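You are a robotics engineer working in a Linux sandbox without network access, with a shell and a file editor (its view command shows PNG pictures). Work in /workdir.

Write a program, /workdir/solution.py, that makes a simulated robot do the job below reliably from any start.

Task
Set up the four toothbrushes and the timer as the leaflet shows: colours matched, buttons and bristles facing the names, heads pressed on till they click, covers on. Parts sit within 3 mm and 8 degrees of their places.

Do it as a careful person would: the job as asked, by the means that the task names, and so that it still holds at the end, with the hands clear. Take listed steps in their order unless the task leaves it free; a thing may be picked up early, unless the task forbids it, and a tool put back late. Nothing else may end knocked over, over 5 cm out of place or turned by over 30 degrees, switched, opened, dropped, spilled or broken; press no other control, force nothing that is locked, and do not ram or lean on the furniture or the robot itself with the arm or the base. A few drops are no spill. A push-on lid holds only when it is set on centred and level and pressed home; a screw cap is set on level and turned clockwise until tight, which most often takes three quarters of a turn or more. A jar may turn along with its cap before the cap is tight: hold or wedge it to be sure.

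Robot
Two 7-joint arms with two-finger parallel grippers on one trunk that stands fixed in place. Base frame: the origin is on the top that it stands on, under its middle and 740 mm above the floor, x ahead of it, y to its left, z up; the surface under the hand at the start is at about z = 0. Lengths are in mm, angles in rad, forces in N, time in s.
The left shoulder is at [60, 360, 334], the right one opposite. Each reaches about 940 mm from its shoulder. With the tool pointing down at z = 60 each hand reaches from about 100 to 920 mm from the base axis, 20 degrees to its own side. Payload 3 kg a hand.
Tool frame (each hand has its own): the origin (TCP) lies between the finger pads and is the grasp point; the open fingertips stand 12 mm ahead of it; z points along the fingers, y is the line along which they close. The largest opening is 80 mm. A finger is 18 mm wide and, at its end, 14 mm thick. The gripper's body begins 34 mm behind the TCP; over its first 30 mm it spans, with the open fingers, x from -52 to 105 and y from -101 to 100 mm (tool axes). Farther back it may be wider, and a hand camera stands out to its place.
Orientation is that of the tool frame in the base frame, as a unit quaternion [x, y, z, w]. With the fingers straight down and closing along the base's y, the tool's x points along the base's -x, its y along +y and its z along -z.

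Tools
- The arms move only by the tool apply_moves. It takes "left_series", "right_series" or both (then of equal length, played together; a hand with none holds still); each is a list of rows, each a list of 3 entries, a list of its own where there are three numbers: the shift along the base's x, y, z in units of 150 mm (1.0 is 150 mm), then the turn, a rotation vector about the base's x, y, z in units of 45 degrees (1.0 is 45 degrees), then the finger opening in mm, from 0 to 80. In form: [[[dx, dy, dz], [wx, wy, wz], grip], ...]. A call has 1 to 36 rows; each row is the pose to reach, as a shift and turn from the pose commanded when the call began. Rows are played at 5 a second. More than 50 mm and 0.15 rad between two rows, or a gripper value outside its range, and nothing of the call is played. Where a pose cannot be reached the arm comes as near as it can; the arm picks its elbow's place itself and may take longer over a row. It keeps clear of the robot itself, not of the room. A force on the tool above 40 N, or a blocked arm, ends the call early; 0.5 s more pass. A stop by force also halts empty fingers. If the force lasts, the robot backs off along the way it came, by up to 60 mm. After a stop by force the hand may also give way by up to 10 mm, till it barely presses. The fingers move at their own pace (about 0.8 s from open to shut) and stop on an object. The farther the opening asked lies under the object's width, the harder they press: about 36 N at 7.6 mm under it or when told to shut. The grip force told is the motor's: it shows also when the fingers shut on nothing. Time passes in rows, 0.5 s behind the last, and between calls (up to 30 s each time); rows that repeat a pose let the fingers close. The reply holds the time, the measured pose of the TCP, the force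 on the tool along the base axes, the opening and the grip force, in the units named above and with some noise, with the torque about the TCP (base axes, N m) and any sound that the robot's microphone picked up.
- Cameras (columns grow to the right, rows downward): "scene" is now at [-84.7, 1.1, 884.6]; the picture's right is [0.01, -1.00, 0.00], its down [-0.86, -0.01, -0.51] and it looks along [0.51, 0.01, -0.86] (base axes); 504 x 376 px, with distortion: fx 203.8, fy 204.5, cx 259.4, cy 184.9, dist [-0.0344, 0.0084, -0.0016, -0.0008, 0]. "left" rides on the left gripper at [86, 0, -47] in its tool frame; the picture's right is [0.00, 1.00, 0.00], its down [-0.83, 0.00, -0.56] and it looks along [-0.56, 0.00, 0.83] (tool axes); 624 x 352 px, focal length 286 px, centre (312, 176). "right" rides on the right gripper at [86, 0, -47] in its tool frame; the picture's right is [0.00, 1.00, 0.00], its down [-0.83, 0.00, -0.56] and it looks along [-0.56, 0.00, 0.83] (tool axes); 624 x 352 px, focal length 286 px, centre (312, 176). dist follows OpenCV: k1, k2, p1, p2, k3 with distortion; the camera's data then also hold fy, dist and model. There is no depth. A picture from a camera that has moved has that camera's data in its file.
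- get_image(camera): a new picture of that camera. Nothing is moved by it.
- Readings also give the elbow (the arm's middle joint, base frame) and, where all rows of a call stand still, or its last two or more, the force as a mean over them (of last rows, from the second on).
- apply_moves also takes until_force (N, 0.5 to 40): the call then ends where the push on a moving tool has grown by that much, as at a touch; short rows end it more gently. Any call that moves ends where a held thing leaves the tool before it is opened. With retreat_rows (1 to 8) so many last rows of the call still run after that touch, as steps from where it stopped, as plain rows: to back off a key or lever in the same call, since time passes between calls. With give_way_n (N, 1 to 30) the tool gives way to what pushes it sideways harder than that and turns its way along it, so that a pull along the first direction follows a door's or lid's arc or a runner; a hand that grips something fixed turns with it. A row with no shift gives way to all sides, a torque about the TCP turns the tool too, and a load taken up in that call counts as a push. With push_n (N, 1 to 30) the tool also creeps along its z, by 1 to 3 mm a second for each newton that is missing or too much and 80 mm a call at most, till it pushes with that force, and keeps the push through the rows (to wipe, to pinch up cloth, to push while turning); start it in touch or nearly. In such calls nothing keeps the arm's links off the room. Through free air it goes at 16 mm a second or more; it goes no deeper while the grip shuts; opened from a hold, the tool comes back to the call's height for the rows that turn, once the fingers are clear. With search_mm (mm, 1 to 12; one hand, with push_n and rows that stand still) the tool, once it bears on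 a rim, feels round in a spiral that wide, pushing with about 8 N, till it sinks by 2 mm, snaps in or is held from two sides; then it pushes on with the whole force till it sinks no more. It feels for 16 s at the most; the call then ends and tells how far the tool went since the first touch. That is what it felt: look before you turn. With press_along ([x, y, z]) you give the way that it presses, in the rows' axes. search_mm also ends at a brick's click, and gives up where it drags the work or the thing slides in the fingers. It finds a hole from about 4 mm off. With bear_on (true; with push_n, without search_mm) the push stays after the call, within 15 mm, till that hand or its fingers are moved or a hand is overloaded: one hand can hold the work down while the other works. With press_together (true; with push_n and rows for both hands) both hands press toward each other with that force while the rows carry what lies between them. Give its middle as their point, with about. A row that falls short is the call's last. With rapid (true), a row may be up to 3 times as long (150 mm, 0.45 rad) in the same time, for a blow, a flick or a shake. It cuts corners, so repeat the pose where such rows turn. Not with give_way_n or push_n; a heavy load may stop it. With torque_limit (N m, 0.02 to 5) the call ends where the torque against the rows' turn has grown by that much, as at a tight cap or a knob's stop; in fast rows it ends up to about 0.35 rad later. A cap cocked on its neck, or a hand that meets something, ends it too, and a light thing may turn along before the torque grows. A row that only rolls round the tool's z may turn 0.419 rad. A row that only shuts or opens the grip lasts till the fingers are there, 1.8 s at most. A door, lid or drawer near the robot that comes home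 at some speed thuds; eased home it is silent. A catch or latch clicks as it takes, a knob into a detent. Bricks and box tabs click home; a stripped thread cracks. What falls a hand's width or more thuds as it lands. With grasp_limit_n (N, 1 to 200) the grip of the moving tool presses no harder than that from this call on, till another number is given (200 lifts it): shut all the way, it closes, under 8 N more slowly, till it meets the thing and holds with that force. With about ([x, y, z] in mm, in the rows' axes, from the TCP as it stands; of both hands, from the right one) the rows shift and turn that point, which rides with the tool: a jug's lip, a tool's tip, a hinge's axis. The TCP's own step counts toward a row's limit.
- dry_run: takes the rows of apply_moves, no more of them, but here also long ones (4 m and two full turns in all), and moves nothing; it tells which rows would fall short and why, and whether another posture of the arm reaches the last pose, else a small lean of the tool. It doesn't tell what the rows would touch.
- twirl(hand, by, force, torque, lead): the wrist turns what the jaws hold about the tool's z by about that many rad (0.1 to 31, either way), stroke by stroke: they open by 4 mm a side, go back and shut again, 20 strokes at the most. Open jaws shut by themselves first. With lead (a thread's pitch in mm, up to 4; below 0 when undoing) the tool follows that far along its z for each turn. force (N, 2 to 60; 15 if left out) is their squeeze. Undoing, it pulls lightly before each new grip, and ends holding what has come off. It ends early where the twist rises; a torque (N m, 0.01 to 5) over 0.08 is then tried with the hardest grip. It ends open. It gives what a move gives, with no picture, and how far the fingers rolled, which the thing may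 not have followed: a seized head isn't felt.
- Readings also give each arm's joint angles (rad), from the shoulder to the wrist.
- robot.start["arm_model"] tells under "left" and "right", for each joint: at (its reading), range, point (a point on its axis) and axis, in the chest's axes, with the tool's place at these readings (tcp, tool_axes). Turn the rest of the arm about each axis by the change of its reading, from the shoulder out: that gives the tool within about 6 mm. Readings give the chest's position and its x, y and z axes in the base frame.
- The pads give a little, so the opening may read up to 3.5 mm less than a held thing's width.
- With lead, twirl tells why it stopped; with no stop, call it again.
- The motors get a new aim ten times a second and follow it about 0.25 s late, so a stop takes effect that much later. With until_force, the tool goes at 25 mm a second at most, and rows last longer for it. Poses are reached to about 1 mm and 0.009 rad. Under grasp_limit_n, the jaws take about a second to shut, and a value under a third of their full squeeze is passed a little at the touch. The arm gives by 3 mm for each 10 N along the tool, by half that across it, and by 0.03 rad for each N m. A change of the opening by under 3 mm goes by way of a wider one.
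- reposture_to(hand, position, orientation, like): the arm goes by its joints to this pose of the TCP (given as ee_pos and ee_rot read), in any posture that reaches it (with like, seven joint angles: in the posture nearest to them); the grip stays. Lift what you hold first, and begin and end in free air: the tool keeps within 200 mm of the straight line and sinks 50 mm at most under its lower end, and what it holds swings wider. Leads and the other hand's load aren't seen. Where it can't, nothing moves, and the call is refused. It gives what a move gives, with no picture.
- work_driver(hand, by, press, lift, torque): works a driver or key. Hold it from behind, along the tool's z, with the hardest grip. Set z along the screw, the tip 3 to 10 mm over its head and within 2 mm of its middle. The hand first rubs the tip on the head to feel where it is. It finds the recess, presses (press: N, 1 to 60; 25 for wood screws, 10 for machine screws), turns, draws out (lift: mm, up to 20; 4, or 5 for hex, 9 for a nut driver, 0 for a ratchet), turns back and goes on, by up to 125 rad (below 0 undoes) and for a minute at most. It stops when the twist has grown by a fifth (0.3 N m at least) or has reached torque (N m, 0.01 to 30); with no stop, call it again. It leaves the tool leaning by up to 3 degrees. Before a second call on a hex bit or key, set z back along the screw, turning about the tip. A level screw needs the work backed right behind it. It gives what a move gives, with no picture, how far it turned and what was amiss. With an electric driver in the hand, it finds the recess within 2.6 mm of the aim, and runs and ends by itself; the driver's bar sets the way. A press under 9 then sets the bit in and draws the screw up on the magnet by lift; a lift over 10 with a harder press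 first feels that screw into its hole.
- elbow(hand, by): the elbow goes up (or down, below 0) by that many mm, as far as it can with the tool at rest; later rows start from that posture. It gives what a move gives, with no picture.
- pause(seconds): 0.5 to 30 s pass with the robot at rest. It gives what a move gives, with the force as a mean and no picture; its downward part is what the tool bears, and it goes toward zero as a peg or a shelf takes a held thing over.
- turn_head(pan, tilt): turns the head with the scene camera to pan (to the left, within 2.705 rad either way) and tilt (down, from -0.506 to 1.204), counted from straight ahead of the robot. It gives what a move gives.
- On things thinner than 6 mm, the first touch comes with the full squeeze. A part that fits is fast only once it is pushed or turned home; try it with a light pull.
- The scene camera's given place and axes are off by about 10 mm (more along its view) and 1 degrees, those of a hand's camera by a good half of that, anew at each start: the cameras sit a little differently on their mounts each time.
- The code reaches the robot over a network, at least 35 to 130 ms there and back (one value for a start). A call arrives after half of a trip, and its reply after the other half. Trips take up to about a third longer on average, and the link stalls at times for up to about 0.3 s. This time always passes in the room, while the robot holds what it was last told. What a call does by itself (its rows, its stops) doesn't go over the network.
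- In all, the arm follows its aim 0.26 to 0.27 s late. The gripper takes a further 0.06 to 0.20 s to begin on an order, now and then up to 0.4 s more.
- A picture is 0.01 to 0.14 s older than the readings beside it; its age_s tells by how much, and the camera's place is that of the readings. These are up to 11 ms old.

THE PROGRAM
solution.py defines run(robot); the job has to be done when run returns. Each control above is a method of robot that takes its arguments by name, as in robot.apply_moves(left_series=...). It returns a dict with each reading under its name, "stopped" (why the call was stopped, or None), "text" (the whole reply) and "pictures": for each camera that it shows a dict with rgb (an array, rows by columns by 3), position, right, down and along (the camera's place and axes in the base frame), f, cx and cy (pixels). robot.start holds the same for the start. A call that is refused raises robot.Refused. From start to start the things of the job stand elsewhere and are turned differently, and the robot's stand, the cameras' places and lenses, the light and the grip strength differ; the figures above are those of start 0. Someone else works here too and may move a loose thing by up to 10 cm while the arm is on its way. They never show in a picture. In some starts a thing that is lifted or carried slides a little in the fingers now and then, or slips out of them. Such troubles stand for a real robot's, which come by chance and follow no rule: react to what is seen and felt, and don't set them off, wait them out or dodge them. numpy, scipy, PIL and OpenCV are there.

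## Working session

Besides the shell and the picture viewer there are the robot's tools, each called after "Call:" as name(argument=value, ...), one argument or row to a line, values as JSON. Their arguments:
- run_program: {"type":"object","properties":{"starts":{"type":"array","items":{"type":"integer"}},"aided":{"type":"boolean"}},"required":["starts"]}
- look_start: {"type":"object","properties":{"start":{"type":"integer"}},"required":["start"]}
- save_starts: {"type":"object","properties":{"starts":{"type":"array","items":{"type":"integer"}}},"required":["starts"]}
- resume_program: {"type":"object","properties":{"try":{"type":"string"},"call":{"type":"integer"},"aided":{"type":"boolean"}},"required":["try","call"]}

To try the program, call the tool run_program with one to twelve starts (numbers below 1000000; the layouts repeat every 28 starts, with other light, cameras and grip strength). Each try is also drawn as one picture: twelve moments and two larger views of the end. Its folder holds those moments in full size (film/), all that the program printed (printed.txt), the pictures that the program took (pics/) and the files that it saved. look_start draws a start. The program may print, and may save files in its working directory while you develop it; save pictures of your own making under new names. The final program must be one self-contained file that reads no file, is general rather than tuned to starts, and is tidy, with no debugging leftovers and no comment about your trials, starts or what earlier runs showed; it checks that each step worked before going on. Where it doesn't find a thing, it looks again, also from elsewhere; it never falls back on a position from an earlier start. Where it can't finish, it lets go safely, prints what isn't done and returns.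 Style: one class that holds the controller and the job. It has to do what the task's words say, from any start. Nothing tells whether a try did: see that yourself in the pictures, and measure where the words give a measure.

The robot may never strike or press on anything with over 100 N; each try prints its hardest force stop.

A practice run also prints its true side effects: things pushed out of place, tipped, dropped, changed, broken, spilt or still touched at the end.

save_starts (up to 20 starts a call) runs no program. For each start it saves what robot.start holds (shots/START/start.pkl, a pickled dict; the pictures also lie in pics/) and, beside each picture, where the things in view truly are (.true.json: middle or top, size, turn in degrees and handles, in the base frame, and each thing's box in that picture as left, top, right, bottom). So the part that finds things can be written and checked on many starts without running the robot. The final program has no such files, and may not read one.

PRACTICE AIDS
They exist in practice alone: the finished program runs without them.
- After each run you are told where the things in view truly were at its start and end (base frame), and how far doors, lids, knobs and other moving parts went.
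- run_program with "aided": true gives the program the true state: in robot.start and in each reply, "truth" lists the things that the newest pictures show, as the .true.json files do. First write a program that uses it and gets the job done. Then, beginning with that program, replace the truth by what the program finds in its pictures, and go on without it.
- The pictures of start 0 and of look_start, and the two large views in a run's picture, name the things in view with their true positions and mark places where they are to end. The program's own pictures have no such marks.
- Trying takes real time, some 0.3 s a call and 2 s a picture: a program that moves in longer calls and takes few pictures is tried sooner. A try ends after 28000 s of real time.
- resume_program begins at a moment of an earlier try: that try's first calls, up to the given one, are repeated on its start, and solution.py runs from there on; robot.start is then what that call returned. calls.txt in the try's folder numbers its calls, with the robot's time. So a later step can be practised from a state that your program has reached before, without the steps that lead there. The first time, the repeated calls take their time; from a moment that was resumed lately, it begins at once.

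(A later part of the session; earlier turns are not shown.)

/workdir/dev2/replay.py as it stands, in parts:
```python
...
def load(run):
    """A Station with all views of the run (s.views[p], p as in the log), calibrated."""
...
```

```bash
cd /workdir; cat src/c_motion.py
```

```text
class Station:
    """The controller and the job. One hand works at a time while the other arm is parked.

    A step that does not work raises RuntimeError; the job then looks again and carries on."""

    def __init__(self, robot):
        self.robot, self.state = robot, dict(robot.start)
        self.random = np.random.default_rng(0)
        self.hand, self.grip, self.clicked = None, 80.0, False
        self.load = self.grasp = self.rooms = self.stances = None
        self.mounts = {hand: MOUNT for hand in HANDS}
        self.casts, self.slants = {hand: [] for hand in HANDS}, []
        self.stand, self.leaflet = new_thing("stand"), new_thing("leaflet")
        self.trays, self.walls = [new_thing("tray") for _ in HANDS], [new_thing("wall") for _ in range(3)]
        for wall, pose in zip(self.walls, (move(y=520), move(y=-520) @ turn(Z, np.pi), move(670) @ turn(Z, -np.pi / 2))):
            wall.pose = pose
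        self.parts = [new_thing("timer", "purple")]
        self.parts += [new_thing(kind, colour or name) for kind, colour in
                       (("handle", None), ("ring", None), ("head", "white"), ("cover", "aqua")) for name in LABELS]
        self.things = [self.stand, self.leaflet, *self.walls, *self.trays, *self.parts]

    # ------------------------------------------------------------------------------------- moving
    def call(self, name, **arguments):
        reply = getattr(self.robot, name)(**arguments)
        self.state.update(reply)
        return reply

    def joints(self, hand):
        return np.array(self.state[hand + "_joint angles"])

    def opening(self):
        return self.state[self.hand + "_opening"]

    def tool(self):
        pose = move(*self.state[self.hand + "_ee_pos"])
        pose[:3, :3] = Rotation.from_quat(self.state[self.hand + "_ee_rot"]).as_matrix()
        return pose

    def play(self, poses, **options):
        """Moves the hand through the poses and tells whether nothing stopped it."""
        for first in range(0, len(poses), 20):
            here = self.tool()
            rows = [[((pose - here)[:3, 3] / 150).tolist(), (rotation_vector(pose @ inv(here)) / (45 * DEG)).tolist(),
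                     float(self.grip)] for pose in poses[first:first + 20]]
            reply = self.call("apply_moves", **{self.hand + "_series": rows}, **options)
            self.clicked |= any(word in str(reply.get("heard")) for word in ("snap", "click"))
            if self.load and self.opening() < self.grasp.width / 2:
                self.load.pose, self.load = None, None
                raise RuntimeError("a part slipped out of the fingers")
            if reply["stopped"]:
                return False
        return True

    def glide(self, goal, step=25, **options):
        """Moves the hand in a straight line and tells whether nothing stopped it."""
        here = self.tool()
        change = np.r_[(goal - here)[:3, 3], rotation_vector(goal @ inv(here))]
        count = 1 + int(max(norm(change[:3]) / step, norm(change[3:]) / 0.1))
        shares = np.arange(1, count + 1)[:, None] / count
        return self.play(move(*here[:3, 3]) @ twist(shares * change) @ move(*-here[:3, 3]) @ here, **options)

    def settle(self, goal, tolerance=0.3):
        """Brings the hand to a pose through free air, correcting until it is there."""
        for _ in range(4):
            if not self.glide(goal):
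                break
            shift, angle = apart(self.tool(), goal)
            if shift < tolerance and angle < tolerance:
                break
        if max(apart(self.tool(), goal)) > tolerance + 2:
            raise RuntimeError("the hand did not get to its place")

    def set_grip(self, opening):
        self.grip = opening
        self.play([self.tool()])

    def swing(self, joints):
        """Changes between the ready and the parked posture, high above everything."""
        pose = link_poses(self.hand, joints)[-1]
        self.call("reposture_to", hand=self.hand, position=pose[:3, 3].tolist(), like=joints.tolist(),
                  orientation=Rotation.from_matrix(pose[:3, :3]).as_quat().tolist())

    def use(self, hand):
        """Parks the arm at work and brings out the given one, if any."""
        if hand == self.hand:
            return
        if self.hand:
            self.travel(READY)
            self.swing(PARKED)
        self.hand = hand
        if hand:
            self.swing(READY)

    # ----------------------------------------------------------------------------------- planning
    def obstacles(self, hand, leave_out=None, blanket=False, idle=None):
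        """The room, the robot's other parts and the things. The blanket covers what may stand unseen."""
        links = link_poses(HANDS[hand == "left"], PARKED if idle is None else idle)
        found = TRUNK + [prism(move(), 2000, 2000, -100, 0), prism(move(950), 500, 2000, 630, 2000),
                         prism(links[2] @ move(45), 110, 120, 0, 390, 70), prism(links[3] @ move(-60), 95, 130, -60, 450, 70),
                         prism(links[5] @ move(-60), 90, 70, -70, 100, 40), prism(links[6] @ move(30), 90, 108, -140, 14, 30)]
        for thing in self.things:
            if thing.pose is not None and thing is not leave_out and thing is not self.load:
                found += prisms_of(thing, thing.pose)
        if blanket:
            unseen = any(part.pose is None for part in self.parts if part.kind == "handle")
            found += [prism(move(), 2000, 2000, 0, 160 if unseen else 100), prism(move(900), 250, 2000, 0, 160)]
        if self.leaflet.pose is None:
            found += [prism(move(930), 480, 400, 0, 270)]
        return np.array(found)

    def gaps(self, hand, joints, opening, obstacles, laden=False):
        """The clearance to each obstacle, for each of the postures."""
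        spheres = HAND_SPHERES + [(x, side * (y + opening / 2), z, radius)
                                  for x, y, z, radius in FINGER_SPHERES for side in (-1, 1)]
        if laden:
            axis = np.linspace((0, 0, 6), (0, 0, KINDS[self.load.kind].length - 6), 8)
            spheres += [(*centre, 15) for centre in transform(inv(self.grasp.pose), axis)]
        links = link_poses(hand, joints)
        groups = [(links[k], np.array(group, float)) for k, group in {**ARM_SPHERES, 6: spheres}.items()]
        centres = np.concatenate([transform(link, group[:, :3]) for link, group in groups], -2)
        radii = np.concatenate([group[:, 3] for _, group in groups])
        return (distances(centres, obstacles) - radii[:, None]).min(-2)

    def reach(self, hand, tool, opening, obstacles, least=1, laden=False):
        """How awkward and tight it is to take a tool pose (inf if impossible), and the posture for it."""
        joints = postures(hand, tool)
        if not len(joints):
            return np.inf, None
        slack = np.minimum(joints - JOINT_LOW, JOINT_HIGH - joints)
        costs = (660 - link_poses(hand, joints)[3][:, Z, 3]) / 100 + 100 * (np.maximum(0.18 - slack, 0) ** 2).sum(1)
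        joints = joints[costs.argmin()]
        gap = self.gaps(hand, joints, opening, obstacles, laden).min()
        cost = costs.min() + 0.6 * joints[2] ** 2 + 0.5 * joints[4] ** 2 + (max(least + 8 - gap, 0) / 4) ** 2
        return cost if gap > least else np.inf, joints

    def route(self, start, goal, clear):
        """Postures to pass from start to goal: direct, over the top, or else found by growing random trees."""
        def lifted(joints, height):
            tool = link_poses(self.hand, joints)[-1]
            above = postures(self.hand, move(z=height - tool[Z, 3]) @ tool) if height > tool[Z, 3] + 20 else []
            return [above[norm(above - joints, axis=1).argmin()]] if len(above) else []

        for via, height in product(([], [np.r_[READY[:6], (start[6] + goal[6]) / 2]]), range(0, 451, 50)):
            route = [start] + lifted(start, height) + via + lifted(goal, height) + [goal]
            if all(map(clear, route, route[1:])):
                return route
        trees = [[start]], [[goal]]
        for k in range(3000):
            own, other = trees[k % 2], trees[1 - k % 2]
            aim = self.random.normal((start + goal + READY) / 3, np.array([.3, .3, .1, .3, .1, .3, .3]) + abs(goal - start) / 2)
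            stem = min(own, key=lambda way: norm(way[-1] - aim))
            node = stem[-1] + (aim.clip(JOINT_LOW + 0.1, JOINT_HIGH - 0.1) - stem[-1]) * self.random.uniform(0.1, 1)
            tool = link_poses(self.hand, node)[-1]
            if tool[Z, 3] < 520 and tool[Z, Z] < -0.2 and clear(stem[-1], node):
                own.append(stem + [node])
                mate = min(other, key=lambda way: norm(way[-1] - node))
                if clear(node, mate[-1]):
                    return (own[-1] + mate[::-1])[::1 - 2 * (k % 2)]
        raise RuntimeError("there is no clear way for the arm")

    def travel(self, goal):
        """Takes the arm at work to a posture, with what it holds, clear of everything.

        The arm's control lets the elbow stray as the hand turns, so it is raised again before it gets near anything."""
        start = self.joints(self.hand)
        obstacles = self.obstacles(self.hand, blanket=True, idle=self.joints(HANDS[self.hand == "left"]))

        def gaps(joints):
            return self.gaps(self.hand, joints, max(self.opening(), self.grip), obstacles, bool(self.load))

        ends = gaps(np.array([start, goal])).min(0)
        wanted = np.minimum(25, ends - 1 - abs(ends) / 5)
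        route = self.route(start, goal, lambda a, b: (gaps(np.linspace(a, b, 3 + int(norm(b - a) / 0.04))) >= wanted).all())
        way = []
        for a, b in zip(route, route[1:]):
            probes = link_poses(self.hand, np.linspace(a, b, 21))[-1]
            shift, angle = np.max(list(map(apart, probes, probes[1:])), 0) * 20
            way += [*np.linspace(a, b, 2 + int(max(shift / 32, angle / 6.5)))[1:], b]
        while way:
            poses, joints = [], self.joints(self.hand)
            for planned in way[:20]:
                tool = link_poses(self.hand, planned)[-1]
                joints = follow(self.hand, joints, tool)
                if poses and ((gaps(joints) < wanted - 5).any() or norm(self.elbow(joints) - self.elbow(planned)) > 110):
                    break
                poses.append(tool)
            if not self.play(poses) or apart(self.tool(), poses[-1])[0] > 15:
                raise RuntimeError("the arm was stopped on its way")
            stray, way = self.elbow(way[len(poses) - 1]) - self.elbow(self.joints(self.hand)), way[len(poses):]
            if norm(stray) > (20 if len(poses) < 20 and way else 45) and stray[Z] > -1:
                self.call("elbow", hand=self.hand, by=float(1.2 * stray[Z] + 4))

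    def elbow(self, joints):
        return link_poses(self.hand, joints)[3][:3, 3]

    def stance(self, part, place, hand, grasp):
        """The cost of holding a part at a place, and the postures drawn back from it and lifted off it."""
        tool = place @ grasp.pose
        key = hand, grasp.width, (tool.round(1) + 0).tobytes(), (place[:3, 3].round() + 0).tobytes()
        if key not in self.stances:
            obstacles, found = np.vstack([self.rooms[hand], *prisms_of(part, place)]), []
            for goal in (tool, tool @ move(z=-HOVER), move(z=HOVER) @ tool):
                found.append(self.reach(hand, goal, grasp.opening, obstacles))
                if found[-1][0] == np.inf or norm(found[-1][1] - found[0][1]) > 1.5:
                    found = [(np.inf, None)] * 3
                    break
            self.stances[key] = Record(cost=found[0][0] + max(found[1][0], found[2][0]) / 2,
                                       back=found[1][1], above=found[2][1])
        return self.stances[key]

    def plan(self, part, pose, targets, holds):
        """The best of the holds (hand, grasp) and targets for moving a part; with no pose it is held already."""
        def awkwardness(hold):
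            hand, grasp = hold
            leans = [np.arccos(-(place @ grasp.pose)[Z, Z].clip(-1, 1)) for place in (pose, targets[0]) if place is not None]
            return grasp.cost + norm(leans) ** 2 * 6 + 0.5 * (hand != self.hand) if max(leans) < 80 * DEG else np.inf

        best = Record(cost=40, hand=None)
        for cost, (hand, grasp) in sorted(zip(map(awkwardness, holds), holds), key=lambda option: option[0]):
            if cost >= best.cost:
                break
            taking = Record(cost=0, back=self.joints(hand)) if pose is None else self.stance(part, pose, hand, grasp)
            for target in targets if cost + taking.cost < best.cost else []:
                putting = self.stance(part, target, hand, grasp)
                if putting.cost < np.inf:
                    total = cost + taking.cost + putting.cost + 0.1 * abs(taking.back - putting.above)[6]
                    if total < best.cost:
                        best = Record(cost=total, hand=hand, grasp=grasp, target=target, start=taking.back, end=putting.above)
        return best if best.hand else None
```

```bash
cd /workdir; cat src/d_vision.py
```

```text
    # ------------------------------------------------------------------------------------- seeing
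    def new_view(self, picture):
        """A picture with what goes with it. Its camera's axes are finer than the tool's reading."""
        hand, tool, axes = self.hand, self.tool(), np.eye(4)
        axes[:3, :3] = Rotation.from_matrix(np.c_[picture["right"], picture["down"], picture["along"]]).as_matrix()
        fine = move(*tool[:3, 3]) @ axes @ inv(MOUNT) @ move(*MOUNT[:3, 3])
        self.slants.append(rotation_vector(tool @ inv(fine)))
        image = picture["rgb"].astype("f4")
        logs = np.log(cv2.GaussianBlur(image, (0, 0), 0.7) + 8)
        relief = cv2.morphologyEx(logs[..., 2], cv2.MORPH_TOPHAT, np.ones((21, 21)))
        tone = np.dstack([logs[..., :2] - logs[..., 1:], relief])
        sample = tone[::6, ::6, :2].reshape(-1, 2)
        wood = sample[(abs(sample - WOOD) < 0.1).all(1)]
        if len(wood) > len(sample) / 4:
            self.casts[hand].append(np.median(wood, 0) - WOOD)
        tone[..., :2] -= np.median(self.casts[hand] or [0], 0)
        return Record(hand=hand, image=image, tone=tone, likeness={}, tool=fine, opening=self.opening(),
                      focal=float(picture["f"]), centre=np.array([picture["cx"], picture["cy"]], "f4") - 0.5)

    def snap(self):
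        """Takes a picture with the hand at work, once it is at rest."""
        self.call("pause", seconds=0.5)
        picture = self.call("get_image", camera=self.hand)["pictures"][self.hand]
        view = self.new_view(picture)
        if self.load:
            self.load.pose = self.tool_in(view) @ inv(self.grasp.pose)
        return view

    def look_at(self, point, azimuth, pitch, distance):
        """Looks at a point from as near the given direction as the arm can; gives one view or none."""
        obstacles, best = self.obstacles(self.hand, blanket=True), (np.inf, None)
        options = [((swing / 25) ** 2 + (dip / 12) ** 2 + (scale != 1), azimuth + swing, pitch + dip, distance * scale)
                   for swing, dip, scale in product(range(-180, 180, 20), (0, -12, 12, 24), (1, 1.2, 0.85, 1.5))]
        for cost, azimuth, pitch, distance in sorted(options):
            if cost < best[0] and pitch <= 92:
                camera = move(*point) @ turn(Z, azimuth * DEG) @ turn(Y, (pitch + 90) * DEG) @ turn(Z, 90 * DEG) @ move(z=-distance)
                effort, joints = self.reach(self.hand, camera @ inv(MOUNT), 80, obstacles, 10, bool(self.load))
                best = min(best, (cost + effort, joints), key=lambda option: option[0])
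        if best[0] == np.inf:
            return []
        self.grip = self.grip if self.load else 80
        self.travel(best[1])
        return [self.snap()]

    def tool_in(self, view):
        tool = view.tool.copy()
        tool[:3, :3] = twist([0, 0, 0, *np.mean(self.slants, 0)])[:3, :3] @ tool[:3, :3]
        return tool

    def camera(self, view):
        return self.tool_in(view) @ self.mounts[view.hand]

    @staticmethod
    def project(view, pose, points):
        """Pixels of points whose frame has the given pose in the camera."""
        points = transform(pose, points)
        return view.centre + view.focal * points[..., :2] / np.maximum(points[..., 2:], 5)

    def render(self, view, things):
        """Paints the fingers and the things from far to near: each pixel holds the number of a piece."""
        base = inv(self.camera(view))
        bodies = [(Record(pieces=finger_pieces(view.opening)), inv(self.mounts[view.hand]))]
        bodies += [(thing, base @ thing.pose) for thing in things if thing.pose is not None]
        shown = []
        for (thing, pose), piece in ((body, piece) for body in bodies for piece in body[0].pieces):
            points = piece.points[transform(pose, piece.points)[:, Z] > 8]
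            if len(points):
                pixels = self.project(view, pose, points).astype("f4")
                hull = cv2.convexHull(pixels, returnPoints=False)[:, 0]
                shown.append(Record(thing=thing, colour=piece.colour, lines=piece.lines, points=points[hull],
                                    pixels=pixels[hull], depth=norm(transform(pose, piece.centre))))
        shown.sort(key=lambda piece: (piece.colour != "grey", -piece.depth))
        canvas = np.zeros(view.image.shape[:2], "u1")
        for number, piece in enumerate(shown, 1):
            cv2.fillConvexPoly(canvas, np.rint(piece.pixels * 8).astype("i4"), number, shift=3)
        return canvas, shown

    def evidence(self, thing, poses, views, marks=None):
        """How well the pictures bear out each pose, up to about 1. What other things explain counts for nothing."""
        marks = marks or thing.marks
        places = [transform(np.asarray(poses), points).reshape(-1, 3).astype("f4") for _, _, points in marks]
        sums, counts = np.zeros((2, len(marks), len(poses)))
        for view in views:
            canvas = self.render(view, [other for other in self.things if other is not thing and other.kind != "tray"])[0]
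            free = np.pad(cv2.dilate(canvas, np.ones((3, 3)))[1:-1, 1:-1] == 0, 1).ravel()
            height, width = canvas.shape
            for k, (colour, _, _) in enumerate(marks):
                if colour not in view.likeness:
                    view.likeness[colour] = likeness(colour, view.tone).ravel().astype("f2")
                u, v = self.project(view, inv(self.camera(view)).astype("f4"), places[k]).T + 0.5
                index = (v.clip(0, height - 1).astype(int) * width + u.clip(0, width - 1).astype(int)).reshape(len(poses), -1)
                counts[k] += free[index].mean(1)
                sums[k] += (free[index] * view.likeness[colour][index]).mean(1, dtype="f4")
        return np.array([mark[1] for mark in marks]) @ (sums / (counts + 0.3))

    def best_of(self, thing, poses, views):
        scores = self.evidence(thing, poses, views)
        return poses[scores.argmax()], scores.max()

    def climb(self, thing, pose, views, spread):
        """Improves a pose by trying ever nearer ones; the spread is for shifts (mm) and turns (degrees)."""
        middle = np.vstack([mark[2] for mark in thing.marks]).mean(0, keepdims=True)
        for share in (1, 0.7, 0.4):
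            centre = move(*transform(pose, middle)[0])
            changes = self.random.normal(size=(300, 6)) * per_radian(spread) * share
            changes[0] = 0
            scores = self.evidence(thing, centre @ twist(changes) @ inv(centre) @ pose, views)
            pose = centre @ twist(changes[scores.argsort()[-8:]].mean(0)) @ inv(centre) @ pose
        return pose, scores.max()

    def sweep(self, thing, views, attitudes, area, step=5):
        """The best pose in an area (low and high corner) for a thing that rests in one of the attitudes."""
        colour, _, points = thing.marks[0]
        middles = transform(attitudes, points).mean(1)
        grid = np.mgrid[area[0][X]:area[1][X]:step, area[0][Y]:area[1][Y]:step, 0:1].reshape(3, -1).T
        spots = twist(np.c_[grid, 0 * grid])
        patch = circles(100 if thing.kind == "tray" else 3 if thing.kind == "head" else 7, middles[0, Z])
        hints = self.evidence(thing, spots, views, [(colour, 1, patch)])
        centred = np.array([move(*-middle[:2]) @ attitude for middle, attitude in zip(middles, attitudes)])
        return self.best_of(thing, (spots[hints.argsort()[-300:], None] @ centred).reshape(-1, 4, 4), views)

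    def edges(self, thing, view, span):
        """Matches the thing's visible outline and lines with edges up to so many pixels away.

        A row holds a point, its edge's pixel, normal and quality, and then the quality all along the normal."""
        canvas, shown = self.render(view, self.things)
        pose, found = inv(self.camera(view)) @ thing.pose, [np.zeros((0, 9 + 4 * span))]
        colours = np.array([None] + [piece.colour if piece.thing is thing else None for piece in shown])
        sunk = thing.kind in ("handle", "timer") and thing.pose[Z, Z] > 0.99
        for number, piece in enumerate(shown, 1):
            for curve in [piece.points, *piece.lines] if colours[number] and len(piece.points) > 2 else []:
                corners = self.project(view, pose, curve[:, :3])
                sides = np.roll(corners, -1, 0) - corners
                lengths = norm(sides, axis=1) + 1e-6
                along = np.arange(0.5, lengths.sum(), max(2, lengths.sum() / 150))
                k = np.searchsorted(lengths.cumsum()[:-1], along)
                share = ((along - lengths.cumsum()[k]) / lengths[k] + 1)[:, None]
                points = curve[k] * (1 - share) + np.roll(curve, -1, 0)[k] * share
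                points, faces, normals = points[:, :3], points[:, 3:], sides[k][:, ::-1] / lengths[k, None] * (1, -1)
                pixels = self.project(view, pose, points)
                inner, outer = (canvas[tuple(np.rint(pixels + step * normals).clip(0, np.array(canvas.shape[::-1]) - 1)
                                             .astype(int).T[::-1])] for step in (-1.5, 2.5))
                keep = ((pixels > 3) & (pixels < np.array(canvas.shape[::-1]) - 4)).all(1)
                keep &= transform(thing.pose, points)[:, Z] > (31 if sunk else -10)
                if faces.size:
                    rays = inv(pose)[:3, 3] - points
                    keep &= (inner == number) & (outer == number) & ((rays * faces).sum(1) > 0.15 * norm(rays, axis=1))
                else:
                    keep &= (inner == number) & (outer < number) & (colours[outer] != piece.colour)
                if keep.any():
                    edges = self.step_edges(view, pixels[keep], normals[keep], span, piece.colour, faces.size > 0)
                    found.append(np.c_[points[keep], edges])
        return np.vstack(found)

    @staticmethod
    def step_edges(view, pixels, normals, span, colour, crease):
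        """Finds along each normal where the colour ends or, for a crease, where it has a step of any kind."""
        offsets = np.arange(-span - 2, span + 2.1, 0.5)
        lines = pixels[:, None] + offsets[:, None] * normals[:, None]

        def read(image, aside=0.0):
            places = (lines + aside * normals[:, None, ::-1] * (1, -1)).astype("f4")
            return cv2.remap(image, places, None, cv2.INTER_LINEAR, borderMode=cv2.BORDER_REPLICATE)

        profile = (read(view.image, -0.8) + read(view.image) + read(view.image, 0.8)) / 3
        slope = norm(profile[:, 2:] - profile[:, :-2], axis=2)[:, 2:-2]
        before, here, after = slope[:, :-2], slope[:, 1:-1], slope[:, 2:]
        unlike = unlikeness(colour, read(view.tone))
        inside, outside = np.minimum(unlike[:, :-8], unlike[:, 1:-7]), unlike[:, 8:]
        quality = ((here > before) & (here >= after)) * here ** 2 / (here ** 2 + 60)
        if crease:
            quality /= 1 + (np.minimum(inside, outside) / 2.5) ** 2
        else:
            quality *= (0.6 + (outside - inside) / 4).clip(0, 1) / (1 + (inside / 2.5) ** 2)
        best = np.arange(len(pixels)), (quality * np.exp(-0.5 * (offsets[4:-4] / span) ** 2)).argmax(1)
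        bend = np.minimum(before[best] - 2 * here[best] + after[best], -1e-3)
        offset = offsets[4:-4][best[1]] + (0.25 * (before[best] - after[best]) / bend).clip(-0.25, 0.25)
        return np.c_[pixels + offset[:, None] * normals, normals, quality[best], quality]

    def misses(self, view, pose, matches):
        """How many pixels the outline lies off its matched edges, for a pose in the camera."""
        return ((self.project(view, pose, matches[:, :3]) - matches[:, 3:5]) * matches[:, 5:7]).sum(1)

    def fit(self, thing, views, spread, frame=None):
        """Refines a thing's pose on its edges and gives the share of them that the pictures bear out.

        The spread tells how far it may shift (mm) and turn (degrees) in a frame, by default at its foot.
        A wide search by trial comes first, then least squares on the nearest edges."""
        frame = move(*thing.pose[:3, 3]) if frame is None else frame
        scale, relative, change = per_radian(spread), inv(frame) @ thing.pose, np.zeros(6)
        cameras = [inv(self.camera(view)) @ frame for view in views]
        for span in (24, 3, 2):
            matches = [self.edges(thing, view, span) for view in views]
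            quality, profiles = np.split(np.vstack(matches)[:, 7:], [1], 1)

            def misses(trial):
                pose = twist(trial * scale) @ relative
                return np.concatenate([self.misses(view, camera @ pose, found)
                                       for view, camera, found in zip(views, cameras, matches)])

            slopes = np.stack([misses(change + step) - misses(change) for step in np.eye(6) / 100], 1) * 100
            if span > 3:
                change = self.best_change(profiles, slopes)
            for tolerance in (1.5, 1, 0.7) if span <= 3 else ():
                error = misses(change)
                weighted = slopes.T * quality[:, 0] / (1 + (error / tolerance) ** 2)
                change -= np.linalg.solve(weighted @ slopes + np.eye(6), weighted @ error + change)
            thing.pose = frame @ twist(change * scale) @ relative
        return (quality[:, 0] / (1 + misses(change) ** 4)).sum() / (len(quality) + 5)

    def best_change(self, profiles, slopes):
        """The change of a pose, in units of its spread, that lays the most points on edges."""
        every = 1 + len(slopes) // 400
        profiles, slopes, change = profiles[::every], slopes[::every], np.zeros(6)
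        steps = np.arange(profiles.shape[1]) / 2
        for share, blur in ((1.3, 1.5), (0.5, 1.2), (0.2, 0.8)):
            smooth = (profiles @ np.exp(-0.5 * ((steps[:, None] - steps) / blur) ** 2)).clip(0, 1)
            trials = change + self.random.normal(size=(1500, 6)) * share * slopes.any(0)
            trials[0] = change
            index = (trials @ slopes.T * 2 + len(steps) / 2).clip(0, len(steps) - 1).astype(int)
            scores = smooth[np.arange(len(slopes)), index].sum(1) / (len(slopes) + 5) - 0.004 * (trials ** 2).sum(1)
            change = trials[scores.argmax()]
        return change

    def calibrate(self, views):
        """Finds how each camera really sits on its hand, together with the stand's pose, from the name labels."""
        stand, mounts, change = self.stand.pose, dict(self.mounts), np.zeros(15)
        scale = np.r_[20, 20, 0.2, np.tile([4, 4, 7, 0.01, 0.01, 0.01], 2)]

        def apply(trial):
            trial = trial * scale
            self.stand.pose = stand @ move(*trial[:2]) @ turn(Z, trial[2])
            self.mounts = {hand: mounts[hand] @ twist(six) for hand, six in zip(HANDS, trial[3:].reshape(2, 6))}

        for span in (12, 8, 4, 2, 2):
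            matches = [(view, self.tool_in(view), found[found[:, 7] > 0.3]) for view in views
                       for found in [self.edges(self.stand, view, span)]]

            def misses(trial):
                apply(trial)
                return np.concatenate([self.misses(view, inv(tool @ self.mounts[view.hand]) @ self.stand.pose, found)
                                       for view, tool, found in matches] + [trial * 0.5])

            change = least_squares(misses, change, loss="soft_l1", f_scale=0.15 * span, max_nfev=12).x
            error = misses(change)
        return np.median(abs(error)), len(error)

    def face(self, handle, views):
        """Turns a handle's pose about its axis until the white panel with the button is where it is seen."""
        around = yaws(1)
        points = transform(around, np.array([(0, -PANEL_RADIUS, z) for z in (44, 49, 60, 65, 70, 91, 96)], float))
        votes = np.zeros(len(around))
        for view in views:
            pose = inv(self.camera(view)) @ handle.pose
            toward = inv(pose)[:2, 3] - points[:, 0, :2]
            facing = (toward * points[:, 0, :2]).sum(1) / norm(toward, axis=1) / 13
            pixels = self.project(view, pose, points).astype("f4")
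            canvas, shown = self.render(view, self.things)
            own = [number for number, piece in enumerate(shown, 1) if piece.thing is handle]
            weight = np.isin(cv2.remap(canvas, pixels, None, cv2.INTER_NEAREST), own) * (facing[:, None] - 0.4).clip(0)
            tone = cv2.remap(view.tone, pixels, None, cv2.INTER_LINEAR)
            colour, white = (unlikeness(name, tone) * COLOURS[name][2] for name in (handle.colour, "white"))
            votes += (weight * ((colour - white) / 0.05).clip(-1, 1)).sum(1) * (200 / norm(pose[:3, 3])) ** 2
        scores = sum(np.roll(votes, shift) for shift in range(-PANEL_ANGLE, PANEL_ANGLE + 1)) + around[:, 0, 0]
        handle.pose = handle.pose @ around[scores.argmax()]
```

```bash
cd /workdir; cat src/e_job.py; cat dev2/hooks.py; cat dev2/replay.py; cat sm lg
```

```text
    # ------------------------------------------------------------------------------------ finding
    def survey(self):
        """Looks the table over, with both hands unless one holds a part."""
        views = []
        for hand in [self.hand] if self.load else sorted(HANDS, key=lambda hand: hand != self.hand):
            self.use(hand)
            for x, y, azimuth, pitch, distance in SURVEY:
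                views += self.look_at((x, y * SIDE[hand], 0), azimuth * SIDE[hand], pitch, distance)
        return views

    def look_at_stand(self):
        return [view for along, azimuth, pitch, distance in STAND_LOOKS for view in
                self.look_at((self.stand.pose @ move(along, -25, 30))[:3, 3], azimuth * SIDE[self.hand], pitch, distance)]

    def table(self):
        return (60, self.walls[1].pose[Y, 3]), (self.walls[2].pose[X, 3], self.walls[0].pose[Y, 3])

    def floor_at(self, point):
        """The height of the tray, stand or table under a point."""
        for thing, half_x, half_y, height in [(self.stand, 145, 50, 30)] + [(tray, 120, 100, 4) for tray in self.trays]:
            if (abs(transform(inv(thing.pose), point[None])[0, :2]) < (half_x, half_y)).all():
                return height
        return 0

    def find_stand(self, views):
        pose, _ = self.sweep(self.stand, views, yaws(4), ((60, -450), (600, 450)), 7)
        pose, score = self.climb(self.stand, pose, views, (4, 4, 0, 0, 0, 2))
        if score < 0.35:
            raise RuntimeError("the stand was not found")
        self.stand.pose = pose

    def find_room(self, views):
        """Finds the leaflet and the foot of each wall."""
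        pose, _ = self.best_of(self.leaflet, [move(x, y) @ turn(Z, (angle - 90) * DEG) for x, y, angle in
                                              product(range(380, 620, 7), range(-200, 201, 20), range(-15, 16, 3))], views)
        pose, score = self.climb(self.leaflet, pose, views, (4, 8, 0, 0, 0, 1))
        self.leaflet.pose = pose if score > 0.4 else None
        for wall, angle, offsets, nearest in zip(self.walls, (0, 180, -90), ([390], [-390], [-400, 400]), (480, 480, 640)):
            pose, score = self.best_of(wall, [turn(Z, angle * DEG) @ move(offset, distance) for offset in offsets
                                              for distance in range(nearest, 850, 5)], views)
            wall.pose = pose if score > 0.3 else wall.pose

    def find_trays(self, views):
        for tray, side, fixtures in zip(self.trays, (1, -1), (HANDLE_TRAY, HEAD_TRAY)):
            area = (150, min(50 * side, 600 * side)), (600, max(50 * side, 600 * side))
            pose, _ = self.sweep(tray, views, turn(Z, -np.pi) @ yaws(6, 180), area, 8)
            tray.pose, score = self.climb(tray, pose, views, (4, 4, 0, 0, 0, 2))
            if score < 0.4:
                raise RuntimeError("a tray was not found")
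            self.fit(tray, views, (8, 8, 0, 0, 0, 4))
            tray.bulk[5:] = [(move(x, y), radius, radius, 0, height, radius) for x, y, radius, height in fixtures]

    def find_part(self, part, views):
        """Finds a part standing or lying anywhere on the table; rings and heads first on their pegs and pins."""
        if part.kind in ("ring", "head"):
            row = self.trays[0].pose @ move(0, -45, 10) if part.kind == "ring" else self.trays[1].pose @ move(z=4)
            pose, score = self.best_of(part, [row @ move(x + a, b) for x in ROW
                                              for a, b in product((-3, 0, 3), repeat=2)], views)
            if score > 0.25:
                part.pose = pose
                return
        choices = [move(z=3)[None]]
        if part.kind != "ring":
            choices.append(move(z=15 if part.kind in ("timer", "handle") else 9) @ yaws(12) @ turn(X, np.pi / 2))
        found = []
        for attitudes in choices:
            pose, _ = self.sweep(part, views, attitudes, self.table())
            found.append(self.climb(part, pose, views, (2, 2, 0, 0, 0, 0) if len(attitudes) == 1 else (3, 3, 3, 4, 4, 4)))
            if found[0][1] > 0.6:
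                break
        pose, score = max(found, key=lambda option: option[1] + 0.05 * option[0][Z, Z])
        if score > 0.42:
            part.pose = pose
            if pose[Z, Z] > 0.99 and pose[Z, 3] < 5:
                pose[Z, 3] = self.floor_at(pose[:3, 3])

    def find_parts(self, views):
        for part in self.parts:
            if part.pose is None:
                self.find_part(part, views)
                if part.pose is not None and part.pose[Z, Z] > 0.99:
                    self.refine(part, views)

    def refine(self, part, views):
        """Measures a part's pose closely and tells whether the pictures bear it out."""
        spin, found = 10 * (part.kind in ("cover", "head")), []
        spread = (3, 3, 0, 0, 0, spin) if part.pose[Z, Z] > 0.99 else (3, 3, 3, 4, 4, spin)
        if part.kind == "handle":
            self.face(part, views)
        for pose in part.pose @ yaws(30 if spin and not part.seat else 360, KINDS[part.kind].period):
            part.pose = pose
            found.append((self.fit(part, views, spread, pose @ move(z=KINDS[part.kind].length / 2)), part.pose))
        support, part.pose = max(found, key=lambda option: option[0])
        if part.kind == "handle":
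            self.face(part, views)
        return support > 0.3

    def inspect(self, part):
        """Looks at a part from close by and from three sides; tells whether it is there."""
        middle = (part.pose @ move(z=KINDS[part.kind].length / 2))[:3, 3]
        self.use(HANDS[int(middle[Y] < 0)])
        views = [view for azimuth in (-80, 0, 80) for view in self.look_at(middle, azimuth, 62, 240)]
        if part.pose[Z, Z] < 0.99:
            part.pose, _ = self.climb(part, part.pose, views, (3, 3, 3, 4, 4, 4))
        return self.refine(part, views)

    def start_up(self):
        """Parks the arms, finds everything and calibrates the hand cameras on the stand."""
        for hand in HANDS:
            self.hand = hand
            self.use(None)
        views = self.survey()
        self.find_stand(views)
        self.find_room(views)
        close = self.look_at_stand()
        self.use(HANDS[self.hand == "left"])
        close += self.look_at_stand()
        if self.calibrate(views + close)[0] > 0.3:
            raise RuntimeError("the cameras could not be calibrated")
        self.find_room(views)
        self.find_trays(views)
        self.find_parts(views)

    def take_stock(self):
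        """Looks everything over again and finds what is no longer where it was."""
        views = self.survey()
        before = self.stand.pose
        if self.evidence(self.stand, [before], views)[0] < 0.6:
            self.find_stand(views)
            self.fit(self.stand, views + self.look_at_stand(), (6, 6, 0, 0, 0, 3))
        if not self.load:
            self.find_trays(views)
        for part in self.parts:
            if part.seat:
                part.pose = self.stand.pose @ inv(before) @ part.pose
            elif not self.load and part.pose is not None and self.evidence(part, [part.pose], views)[0] < 0.3:
                part.pose = None
        self.find_parts(views)

    # ------------------------------------------------------------------------------------ working
    def seated(self, kind, name):
        return next((part for part in self.parts if part.kind == kind and part.seat == name), None)

    def seats(self, kind, name):
        """The poses in which a part of this kind sits rightly at a name's place."""
        rule = KINDS[kind]
        pose = self.stand.pose @ move(HOLES[name], 10.5, rule.height)
        if rule.base != "stand":
            base = self.seated(rule.base, name).pose
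            pose[:2, 3] = (base @ move(0, rule.offset, rule.height + rule.depth - base[Z, 3]))[:2, 3]
        return pose @ yaws(rule.period)

    def free_spots(self, near):
        """Places on the bare table with room around them, the nearest first."""
        spots = np.mgrid[200:560:30, -480:481:30, 15:16].reshape(3, -1).T
        room = np.sort(distances(spots, self.obstacles(self.hand)), 1)[:, 1]
        spots = [spot for spot, gap in zip(spots, room) if gap > 45 and self.floor_at(spot) == 0]
        return [move(*spot[:2]) for spot in sorted(spots, key=lambda spot: norm(spot[:2] - near[:2]))]

    def choose(self, part, name):
        """Plans a part's move to its seat or, where no single grasp does it, to a spot on the way."""
        self.rooms, self.stances = {hand: self.obstacles(hand, leave_out=part) for hand in HANDS}, {}
        seats, holds = self.seats(part.kind, name), list(product(HANDS, grasps_of(part.kind)))
        pose, takers = (None, [(self.hand, self.grasp)]) if self.load else (part.pose, holds)
        plan = self.plan(part, pose, seats, takers)
        if plan and not (self.load and self.grasp.tried):
            return Record(**vars(plan), name=name)
        takers = [hold for hold in takers if self.load or self.stance(part, pose, *hold).cost < np.inf]
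        putters = [hold for hold in holds if any(self.stance(part, seat, *hold).cost < np.inf for seat in seats)]
        for spot in self.free_spots((part.pose + seats[0])[:3, 3] / 2)[:60:2] if takers and putters else []:
            plan = self.plan(part, pose, spot @ yaws(30), takers)
            if plan and self.plan(part, plan.target, seats, putters):
                return Record(**vars(plan), name=None)
        return None

    def pick(self, part, name):
        """Takes a part from where it is seen to be, and gives the plan for putting it down."""
        if part.pose[Z, Z] < 0.99 and not self.inspect(part):
            part.pose = None
            raise RuntimeError(f"the {part.kind} is not where it was seen")
        for _ in range(3):
            plan, expected = self.choose(part, name), part.pose
            if not plan:
                raise RuntimeError(f"the {part.kind} cannot be reached")
            self.use(plan.hand)
            self.grip = plan.grasp.opening
            self.travel(plan.start)
            views = [self.snap()]
            if not self.refine(part, views):
                part.pose = None
                raise RuntimeError(f"the {part.kind} is not where it was seen")
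            part.pose = min(part.pose @ yaws(KINDS[part.kind].period), key=lambda pose: apart(pose, expected)[1])
            if max(apart(part.pose, expected)) < 8:
                break
        else:
            raise RuntimeError(f"the {part.kind} does not keep still")
        expected = part.pose
        self.settle(part.pose @ plan.grasp.pose @ move(z=-45), 1)
        views.append(self.snap())
        if not self.refine(part, views) or apart(part.pose, expected)[0] > 3:
            part.pose = None
            raise RuntimeError(f"the {part.kind} has moved")
        part.pose = min(part.pose @ yaws(KINDS[part.kind].period), key=lambda pose: apart(pose, expected)[1])
        tool = part.pose @ plan.grasp.pose
        self.settle(tool @ move(z=-30), 0.6)
        if not self.glide(tool, 8, until_force=5) and apart(self.tool(), tool)[0] > 3:
            raise RuntimeError("the fingers met something on the way to a part")
        self.settle(tool, 0.4)
        self.set_grip(0)
        if abs(self.opening() - plan.grasp.width) > 2:
            raise RuntimeError(f"the fingers did not close well on the {part.kind}")
        view = self.snap()
        self.load, self.grasp = part, Record(**vars(plan.grasp), tried=False)
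        self.grasp.pose = inv(part.pose) @ self.tool_in(view)
        self.grasp.pose = self.grasp.pose @ move(y=inv(self.grasp.pose)[Y, 3])
        part.seat = None
        self.glide(move(z=HOVER) @ self.tool(), 15)
        return plan

    def measure_hold(self, view):
        """Sees how the part sits between the fingers, and takes that over where it has slid or turned."""
        part, tool = self.load, self.tool_in(view)
        part.pose = expected = tool @ inv(self.grasp.pose)
        frame = tool @ turn(Y, np.arctan2(*self.grasp.pose[Z, [X, Z]]))
        support = self.fit(part, [view], (0.3, 0.2, 3, 0.3, 1.5, 0), frame)
        if apart(part.pose, expected)[0] < 1.2:
            part.pose = expected
        if part.kind == "handle":
            self.face(part, [view])
        self.grasp.pose = inv(part.pose) @ tool
        return support

    def aim(self, plan):
        """Looks at the held part and at what is to take it, and gives the part's target anew."""
        view, rule = self.snap(), KINDS[self.load.kind]
        self.measure_hold(view)
        if not plan.name:
            return plan.target
        base = self.stand if rule.base == "stand" else self.seated(rule.base, plan.name)
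        before = base.pose
        if self.fit(base, [view], (0.3, 0.3, 0, 0, 0, 0.05)) < 0.15:
            base.pose = before
            raise RuntimeError(f"the {base.kind} is not where it was seen")
        return min(self.seats(self.load.kind, plan.name), key=lambda pose: apart(pose, plan.target)[1])

    def insert(self, target, rule):
        """Slides the held part home; where it catches on the rim it is lifted and tried a little aside."""
        self.grasp.tried = True
        for radius, angle in [(0, 0)] + list(product((0.9, 1.8), np.arange(6) * np.pi / 3)):
            tool = move(radius * np.cos(angle), radius * np.sin(angle)) @ target @ self.grasp.pose
            if not self.glide(move(z=rule.depth + 3) @ tool, 4, until_force=4):
                raise RuntimeError(f"the {self.load.kind} met something above its seat")
            self.settle(move(z=rule.depth + 3) @ tool)
            self.glide(move(z=rule.depth - 6) @ tool, 2, until_force=4)
            if self.tool()[Z, 3] - tool[Z, 3] < rule.depth - 4:
                break
            self.glide(move(z=3) @ self.tool())
        else:
            raise RuntimeError(f"the {self.load.kind} does not go in")
        self.clicked = False
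        self.glide(move(z=-1.5 - 0.3 * rule.force) @ tool, 2, until_force=rule.force)
        return abs(self.tool()[Z, 3] - tool[Z, 3]) < 2

    def put(self, plan):
        """Carries the held part to its target, sets it down or home and sees that it sits rightly."""
        part, rule = self.load, KINDS[self.load.kind]
        self.travel(plan.end)
        target = self.aim(plan)
        self.settle(move(z=36) @ target @ self.grasp.pose, 1)
        target = self.aim(plan)
        if plan.name:
            home = self.insert(target, rule)
        else:
            home = not self.glide(move(z=-5) @ target @ self.grasp.pose, 2, until_force=3)
        self.load, part.pose, part.seat = None, target, plan.name
        self.set_grip(self.grasp.opening)
        views = []
        for distance in (45, HOVER - 45):
            self.glide(self.tool() @ move(z=-distance), 15)
            views.append(self.snap())
        if not self.refine(part, views):
            part.pose = part.seat = None
            raise RuntimeError(f"the {part.kind} did not stay where it was put")
        shift, angle = min((apart(part.pose, pose) for pose in target @ yaws(rule.period)), key=lambda error: error[1])
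        if not home or shift > 2.5 or angle > 4.5:
            part.seat = None

    def recover(self):
        """Gets the hand up and clear after a failed step."""
        if not self.load:
            self.set_grip(max(self.grip, self.opening() + 12 if self.opening() < 60 else 80))
        tool = self.tool()
        if tool[Z, 3] < 260:
            self.glide(move(z=min(HOVER, 280 - tool[Z, 3])) @ tool, 15, until_force=15)

    def steps(self):
        """What is not done yet, in the leaflet's order."""
        order = [("timer", "purple")] + list(product(("handle", "ring", "head", "cover"), LABELS))
        return [step for step in order if not self.seated(*step)]

    def do_step(self, kind, name):
        if self.load:
            plan = self.choose(self.load, name)
            if not plan:
                raise RuntimeError(f"there is no place for the {kind}")
        else:
            parts = [part for part in self.parts if part.kind == kind and not part.seat and part.pose is not None
                     and part.colour in (name, "white", "aqua")]
            if not parts:
                raise RuntimeError(f"the {kind} was not found")
            plan = self.pick(parts[0], name)
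        self.put(plan)

    def run(self):
        self.start_up()
        troubles, troubled = 0, False
        for _ in range(40):
            if not self.steps() or troubles > 3:
                break
            try:
                if troubled:
                    self.recover()
                    self.take_stock()
                troubled = False
                self.do_step(*self.steps()[0])
            except (RuntimeError, self.robot.Refused) as trouble:
                print("Looking again:", trouble)
                troubles, troubled = troubles + 1, True
        self.use(None)
        if self.steps():
            print("Not done:", self.steps()[0])


def run(robot):
    Station(robot).run()


# ---- development hooks
import pickle as _pickle, time as _time, traceback as _tb
np.set_printoptions(suppress=True, precision=1, linewidth=200)
_LOG = []; _REC = []; _TRUTH = {}
def _log(*a): _LOG.append(' '.join(str(x) for x in a))
def _six(p): return 'None' if p is None else '[%s]' % ' '.join('%.1f' % x for x in np.r_[p[:3, 3], rotation_vector(p) / DEG])
def _nm(t): return t.kind + ':' + str(t.colour)
def _wrap(name, after=None, before=None):
    f = getattr(Station, name)
    def g(self, *a, **k):
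        ctx = before(self, *a, **k) if before else None
        try: r = f(self, *a, **k)
        except RuntimeError as e:
            if name in ('do_step', 'start_up', 'take_stock', 'recover'): _log('!!', name, e)
            raise
        if after: after(self, r, ctx, *a, **k)
        return r
    setattr(Station, name, g)
def _call(self, r, ctx, name, **k):
    self.n = getattr(self, 'n', 0) + 1
    _REC.append((name, k, _slim(r)))
    if name == 'get_image': self.pic = getattr(self, 'pic', 0) + 1
    if r.get('stopped') or r.get('heard'): _log('  #%d' % self.n, name, 'stopped', str(r.get('stopped'))[:90], 'heard', r.get('heard'), 'z', r.get(self.hand + '_ee_pos'), 'F', r.get(self.hand + '_wrist_force'), 'open', r.get(self.hand + '_opening'))
    if name == 'elbow': _log('  #%d elbow' % self.n, round(k['by']), r[self.hand + '_elbow'], 'from', self.was)
    if self.hand: self.was = self.state[self.hand + '_elbow']
    if r.get('truth'): self.truth = r['truth']
def _slim(r): return {k: ({c: {a: b for a, b in p.items() if a != 'rgb'} for c, p in v.items()} if k == 'pictures' and v else v) for k, v in r.items()}
def _true(self, t):
    if t.pose is None or t.kind not in KINDS or not getattr(self, 'truth', None): return ''
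    c = (t.pose @ move(0, -2 * (t.kind == 'head'), KINDS[t.kind].length / 2))[:3, 3]
    e = [x for x in self.truth if x['name'].endswith(t.kind) and 'centre' in x]
    if not e: return ''
    e = min(e, key=lambda x: norm(c - x['centre']))
    return 'TRUE d%s yaw %s' % (c - e['centre'], e.get('yaw')) + (' tilt %s' % e['tilt'] if e.get('tilt') else '')
_wrap('call', _call)
_fit = Station.fit
def _f(self, thing, *a, **k):
    p = thing.pose; r = _fit(self, thing, *a, **k); self.fits = getattr(self, 'fits', [])[-20:] + [(r, p, thing.pose)]; return r
Station.fit = _f
def _best(self, n0): return max(self.fits[-n0:], key=lambda x: x[0])[0]
def _rb(self, part, views): self.fits = []; return part.pose
_wrap('refine', lambda s, r, c, part, views: _log('  #%d p%d refine' % (s.n, s.pic), _nm(part), r, 'sup %.2f' % max(x[0] for x in s.fits), _six(part.pose), 'moved %.1f' % apart(c, part.pose)[0], _true(s, part)), _rb)
_wrap('measure_hold', lambda s, r, c, v: _log('  #%d p%d hold' % (s.n, s.pic), 'sup %.2f' % s.fits[-1][0], 'fit', _six(inv(s.fits[-1][1]) @ s.fits[-1][2]), 'used %.1f %.0f' % apart(s.fits[-1][1], s.load.pose), 'open', s.opening(), _true(s, s.load)))
_wrap('aim', lambda s, r, c, plan: _log('  aim sup %.2f' % s.fits[-1][0], 'moved', (s.fits[-1][2] - s.fits[-1][1])[:2, 3].round(2), _six(r)))
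_wrap('choose', lambda s, r, c, part, name: _log('  plan', r and (r.hand, r.name, round(r.cost, 1), _six(r.grasp.pose @ DOWN)), '%.1fs' % (_time.time() - c)), lambda *a: _time.time())
_wrap('do_step', None, lambda s, *a: _log('STEP', *a, '#%d t=%.0f' % (s.n, s.state['t'])))
_wrap('insert', lambda s, r, c, target, rule: _log('  insert', r, 'calls', s.n - c, 'click', s.clicked, 'err', _six(inv(target) @ s.tool() @ inv(s.grasp.pose))), lambda s, *a: s.n)
_wrap('calibrate', lambda s, r, c, v: _log('cal', r, _six(s.stand.pose), *[_six(inv(MOUNT) @ m) for m in s.mounts.values()]))
_wrap('find_part', lambda s, r, c, part, v: _log('  find', _nm(part), _six(part.pose), part.pose is not None and '%.2f' % s.evidence(part, [part.pose], v)[0]))
_wrap('route', lambda s, r, c, a, b, cl: _time.time() - c > 3 and _log('  route', len(r), '%.1fs' % (_time.time() - c)), lambda *a: _time.time())
_wrap('travel', lambda s, r, c, goal: abs(s.joints(s.hand) - goal).max() > .5 and _log('  #%d posture off' % s.n, (s.joints(s.hand) - goal).round(2)))
_run = run
def run(robot):
    t = _time.time()
    try: _run(robot)
    except Exception: _log(_tb.format_exc()); print(_tb.format_exc()[-120:])
    finally:
        open('log.txt', 'w').write('\n'.join(_LOG) + '\n'); _pickle.dump((_slim(robot.start), _REC), open('rec.pkl', 'wb')); print('real', round(_time.time() - t))
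"""Replays a recorded try offline; keeps every view and the things' poses at that time."""
import sys,glob,pickle,os,copy,time; sys.path.insert(0,'/workdir')
import numpy as np
from PIL import Image, ImageDraw
import clean as M
from clean import *
np.set_printoptions(suppress=True,precision=2,linewidth=170)
def six(p): return np.r_[p[:3,3],rotation_vector(p)/DEG]
def pics(run): return [f for f in sorted(glob.glob(run+'/pics/*.png')) if 'scene' not in f and '/000_' not in f]
def load(run):
    """A Station with all views of the run (s.views[p], p as in the log), calibrated."""
    run=run if '/' in run else glob.glob('/workdir/runs/'+run)[0]
    start,rec=pickle.load(open(run+'/rec.pkl','rb'))[:2]; s=Station(Record(start=start)); s.views=[None]; fs=pics(run); s.rec=rec
    for n,(name,k,r) in enumerate(rec,1):
        s.state.update(r)
        if name=='get_image':
            s.hand=k['camera']; f=fs[len(s.views)-1]
            s.views.append(Lazy(s,f,r['pictures'][s.hand],dict(s.state),s.hand,n,r.get('truth')))
    for v in s.views[1:19]: v.get()
    line=[l for l in open(run+'/log.txt') if l.startswith('cal')][0]; P=[np.array(x.split(']')[0].split(),float) for x in line.split('[')[1:]]
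    f='/tmp/cal_'+os.path.basename(run)
    if os.path.exists(f): s.mounts,s.stand.pose=pickle.load(open(f,'rb'))
    else:
        s.stand.pose=twist(per_radian(P[0])); s.mounts={h:MOUNT@twist(per_radian(p)) for h,p in zip(HANDS,P[1:])}; s.calibrate([v.get() for v in s.views[1:19]]); pickle.dump((s.mounts,s.stand.pose),open(f,'wb'))
    s.log=open(run+'/log.txt').read().splitlines()
    return s
class Lazy:
    def __init__(z,s,f,pic,state,hand,n,truth): z.__dict__.update(locals()); z.v=None
    def get(z):
        if z.v is None:
            z.s.state,z.s.hand=z.state,z.hand; z.v=z.s.new_view(dict(z.pic,rgb=np.array(Image.open(z.f).convert('RGB'))))
        return z.v
def overlay(s,view,things,c=None,half=60,sc=4,edges=None,lines=True):
    cv,sh=s.render(view,things)
    if c is None: c=s.project(view,inv(s.camera(view))@things[-1].pose,np.array([[0,0,KINDS[things[-1].kind].length/2]]))[0]
    x0,y0=int(c[0])-half,int(c[1])-half
    im=Image.fromarray(view.image.astype('u1')).crop((x0,y0,x0+2*half,y0+2*half)).resize((int(2*half*sc),)*2,Image.BICUBIC); dr=ImageDraw.Draw(im)
    for p in sh if lines else []:
        q=(p.pixels-[x0,y0]+.5)*sc
        if abs(q).max()<1e4: dr.line([tuple(a) for a in np.r_[q,q[:1]]],fill=(255,255,0))
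    for e in edges if edges is not None else []:
        q=(e[3:5]-[x0,y0]+.5)*sc
        if e[7]>.1: dr.ellipse([*(q-1),*(q+1)],fill=(255,0,0) if e[7]>.4 else (0,0,255))
    return im.rotate(180)
def sheet(ims,cols,f='/tmp/a.png'):
    w=max(i.width for i in ims);h=max(i.height for i in ims); o=Image.new('RGB',(w*cols,h*((len(ims)+cols-1)//cols)))
    for k,i in enumerate(ims): o.paste(i,(w*(k%cols),h*(k//cols)))
    o.save(f)
if __name__=='__main__':
    run=glob.glob('/workdir/runs/'+sys.argv[1])[0]; fs=pics(run); sc=float(sys.argv[2]); box=eval(os.environ.get('BOX','(0,0,624,352)'))
    ims=[Image.open(fs[int(p)-1]).rotate(180).crop(box) for p in sys.argv[4:]]; ims=[i.resize((int(i.width*sc),int(i.height*sc)),Image.BICUBIC) for i in ims]
    for i,p in zip(ims,sys.argv[4:]): ImageDraw.Draw(i).text((3,3),p,fill=(255,255,0))
    sheet(ims,int(sys.argv[3]))
#!/usr/bin/env python3
"""sm run : one line per step"""
import sys,re,glob
for run in sorted(sum([glob.glob('/workdir/runs/'+a) for a in sys.argv[1:]],[])):
    print('==',run.split('/')[-1]); row=None
    for l in open(run+'/log.txt'):
        w=l.split()
        if not w: continue
        if w[0]=='STEP':
            if row: print(row)
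            row='%s %s %s'%(w[1],w[2][0],w[3])
        elif row is None: continue
        elif w[0]=='plan': row+=' P'+(re.sub(r"np.float64|[(')]|,|\[.*\]",'',' '.join(w[1:-1])).replace('left','L').replace('right','R').replace(' ','')[:12])
        elif 'refine' in w[2:3] and w[1]!='p18':
            m=re.search(r'TRUE d\[(.*?)\] yaw (\S+)',l); row+=' r%s'%w[6][1:]
            if m:
                d=max(abs(float(x)) for x in m[1].split())
                if d>1.3: row+='(%.0f)'%d
        elif 'hold' in w[2:3]:
            m=re.search(r'TRUE d\[(.*?)\]',l); u=re.search(r'used (\S+) (\S+)',l); row+=' h%s'%w[4][1:]+('u'+u[1] if float(u[1]) else '')
            if m:
                d=max(abs(float(x)) for x in m[1].split())
                if d>1.3: row+='(%.0f)'%d
        elif w[0]=='aim': row+=' a'+w[2][1:]
        elif w[0]=='insert': row+=' I%s%s%s z%s'%(w[3],w[1][0],'c'*(w[5]=='True'),w[9])
        elif w[0]=='!!': row+=' !!'+' '.join(w[2:])
        elif w[0]=='find': row+=' F'+w[1][:2]
    print(row[:400] if row else None)
#!/bin/bash
# lg run from to : short log
sed -n "${2:-1},${3:-\$}p" /workdir/runs/$1/log.txt | sed 's/apply_moves stopped stopped in row/row/; s/the force on the tool changed by as much as was asked; the *//; s/ heard None//; s/np.float64//; s/ (\(left\|right\) hand)://; s/-\?0\.0\b/0/g' | grep -v 'posture off' | cut -c1-${W:-170}
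```

```bash
cd /workdir; ls shots/1 shots/1/pics; python3 - <<'E'
import json,glob
seen={}
for f in sorted(glob.glob('shots/1/**/*.true.json',recursive=True)):
    d=json.load(open(f))
    d=d if isinstance(d,list) else d.get('things',d)
    for t in d: seen[t['name']]=t
for n,t in seen.items():
    print({k:v for k,v in t.items() if k not in('box','picture_box')} if n.split()[-1] in ('timer','stand','tray','leaflet') or 'blue' in n else n, end=' | ')
E
nproc
```

```text
shots/1:
pics
start.pkl

shots/1/pics:
000_left.json
000_left.png
000_left.true.json
000_right.json
000_right.png
000_right.true.json
000_scene.json
000_scene.png
000_scene.true.json
{'name': 'stone toothbrush stand', 'centre': [232.0, -63.0, 15.0], 'size': [290.0, 100.0, 30.0], 'yaw': -53.0, 'tilt': 0, 'foot_top_z': [0.0, 30.0]} | {'name': 'blue toothbrush handle', 'centre': [359.0, 209.0, 78.0], 'size': [26.0, 26.0, 148.0], 'yaw': -87.0, 'tilt': 0, 'foot_top_z': [4.0, 152.0]} | {'name': 'blue marker ring', 'centre': [266.0, 260.0, 14.0], 'size': [21.0, 21.0, 8.0], 'yaw': -87.0, 'tilt': 0, 'foot_top_z': [10.0, 18.0]} | bristle cover | pink toothbrush handle | pink marker ring | green toothbrush handle | green marker ring | orange toothbrush handle | orange marker ring | {'name': 'sand timer', 'centre': [261.0, -324.0, 21.0], 'size': [26.0, 26.0, 94.0], 'yaw': -116.0, 'tilt': 97, 'foot_top_z': [0.0, 42.0]} | brush head | 2
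```

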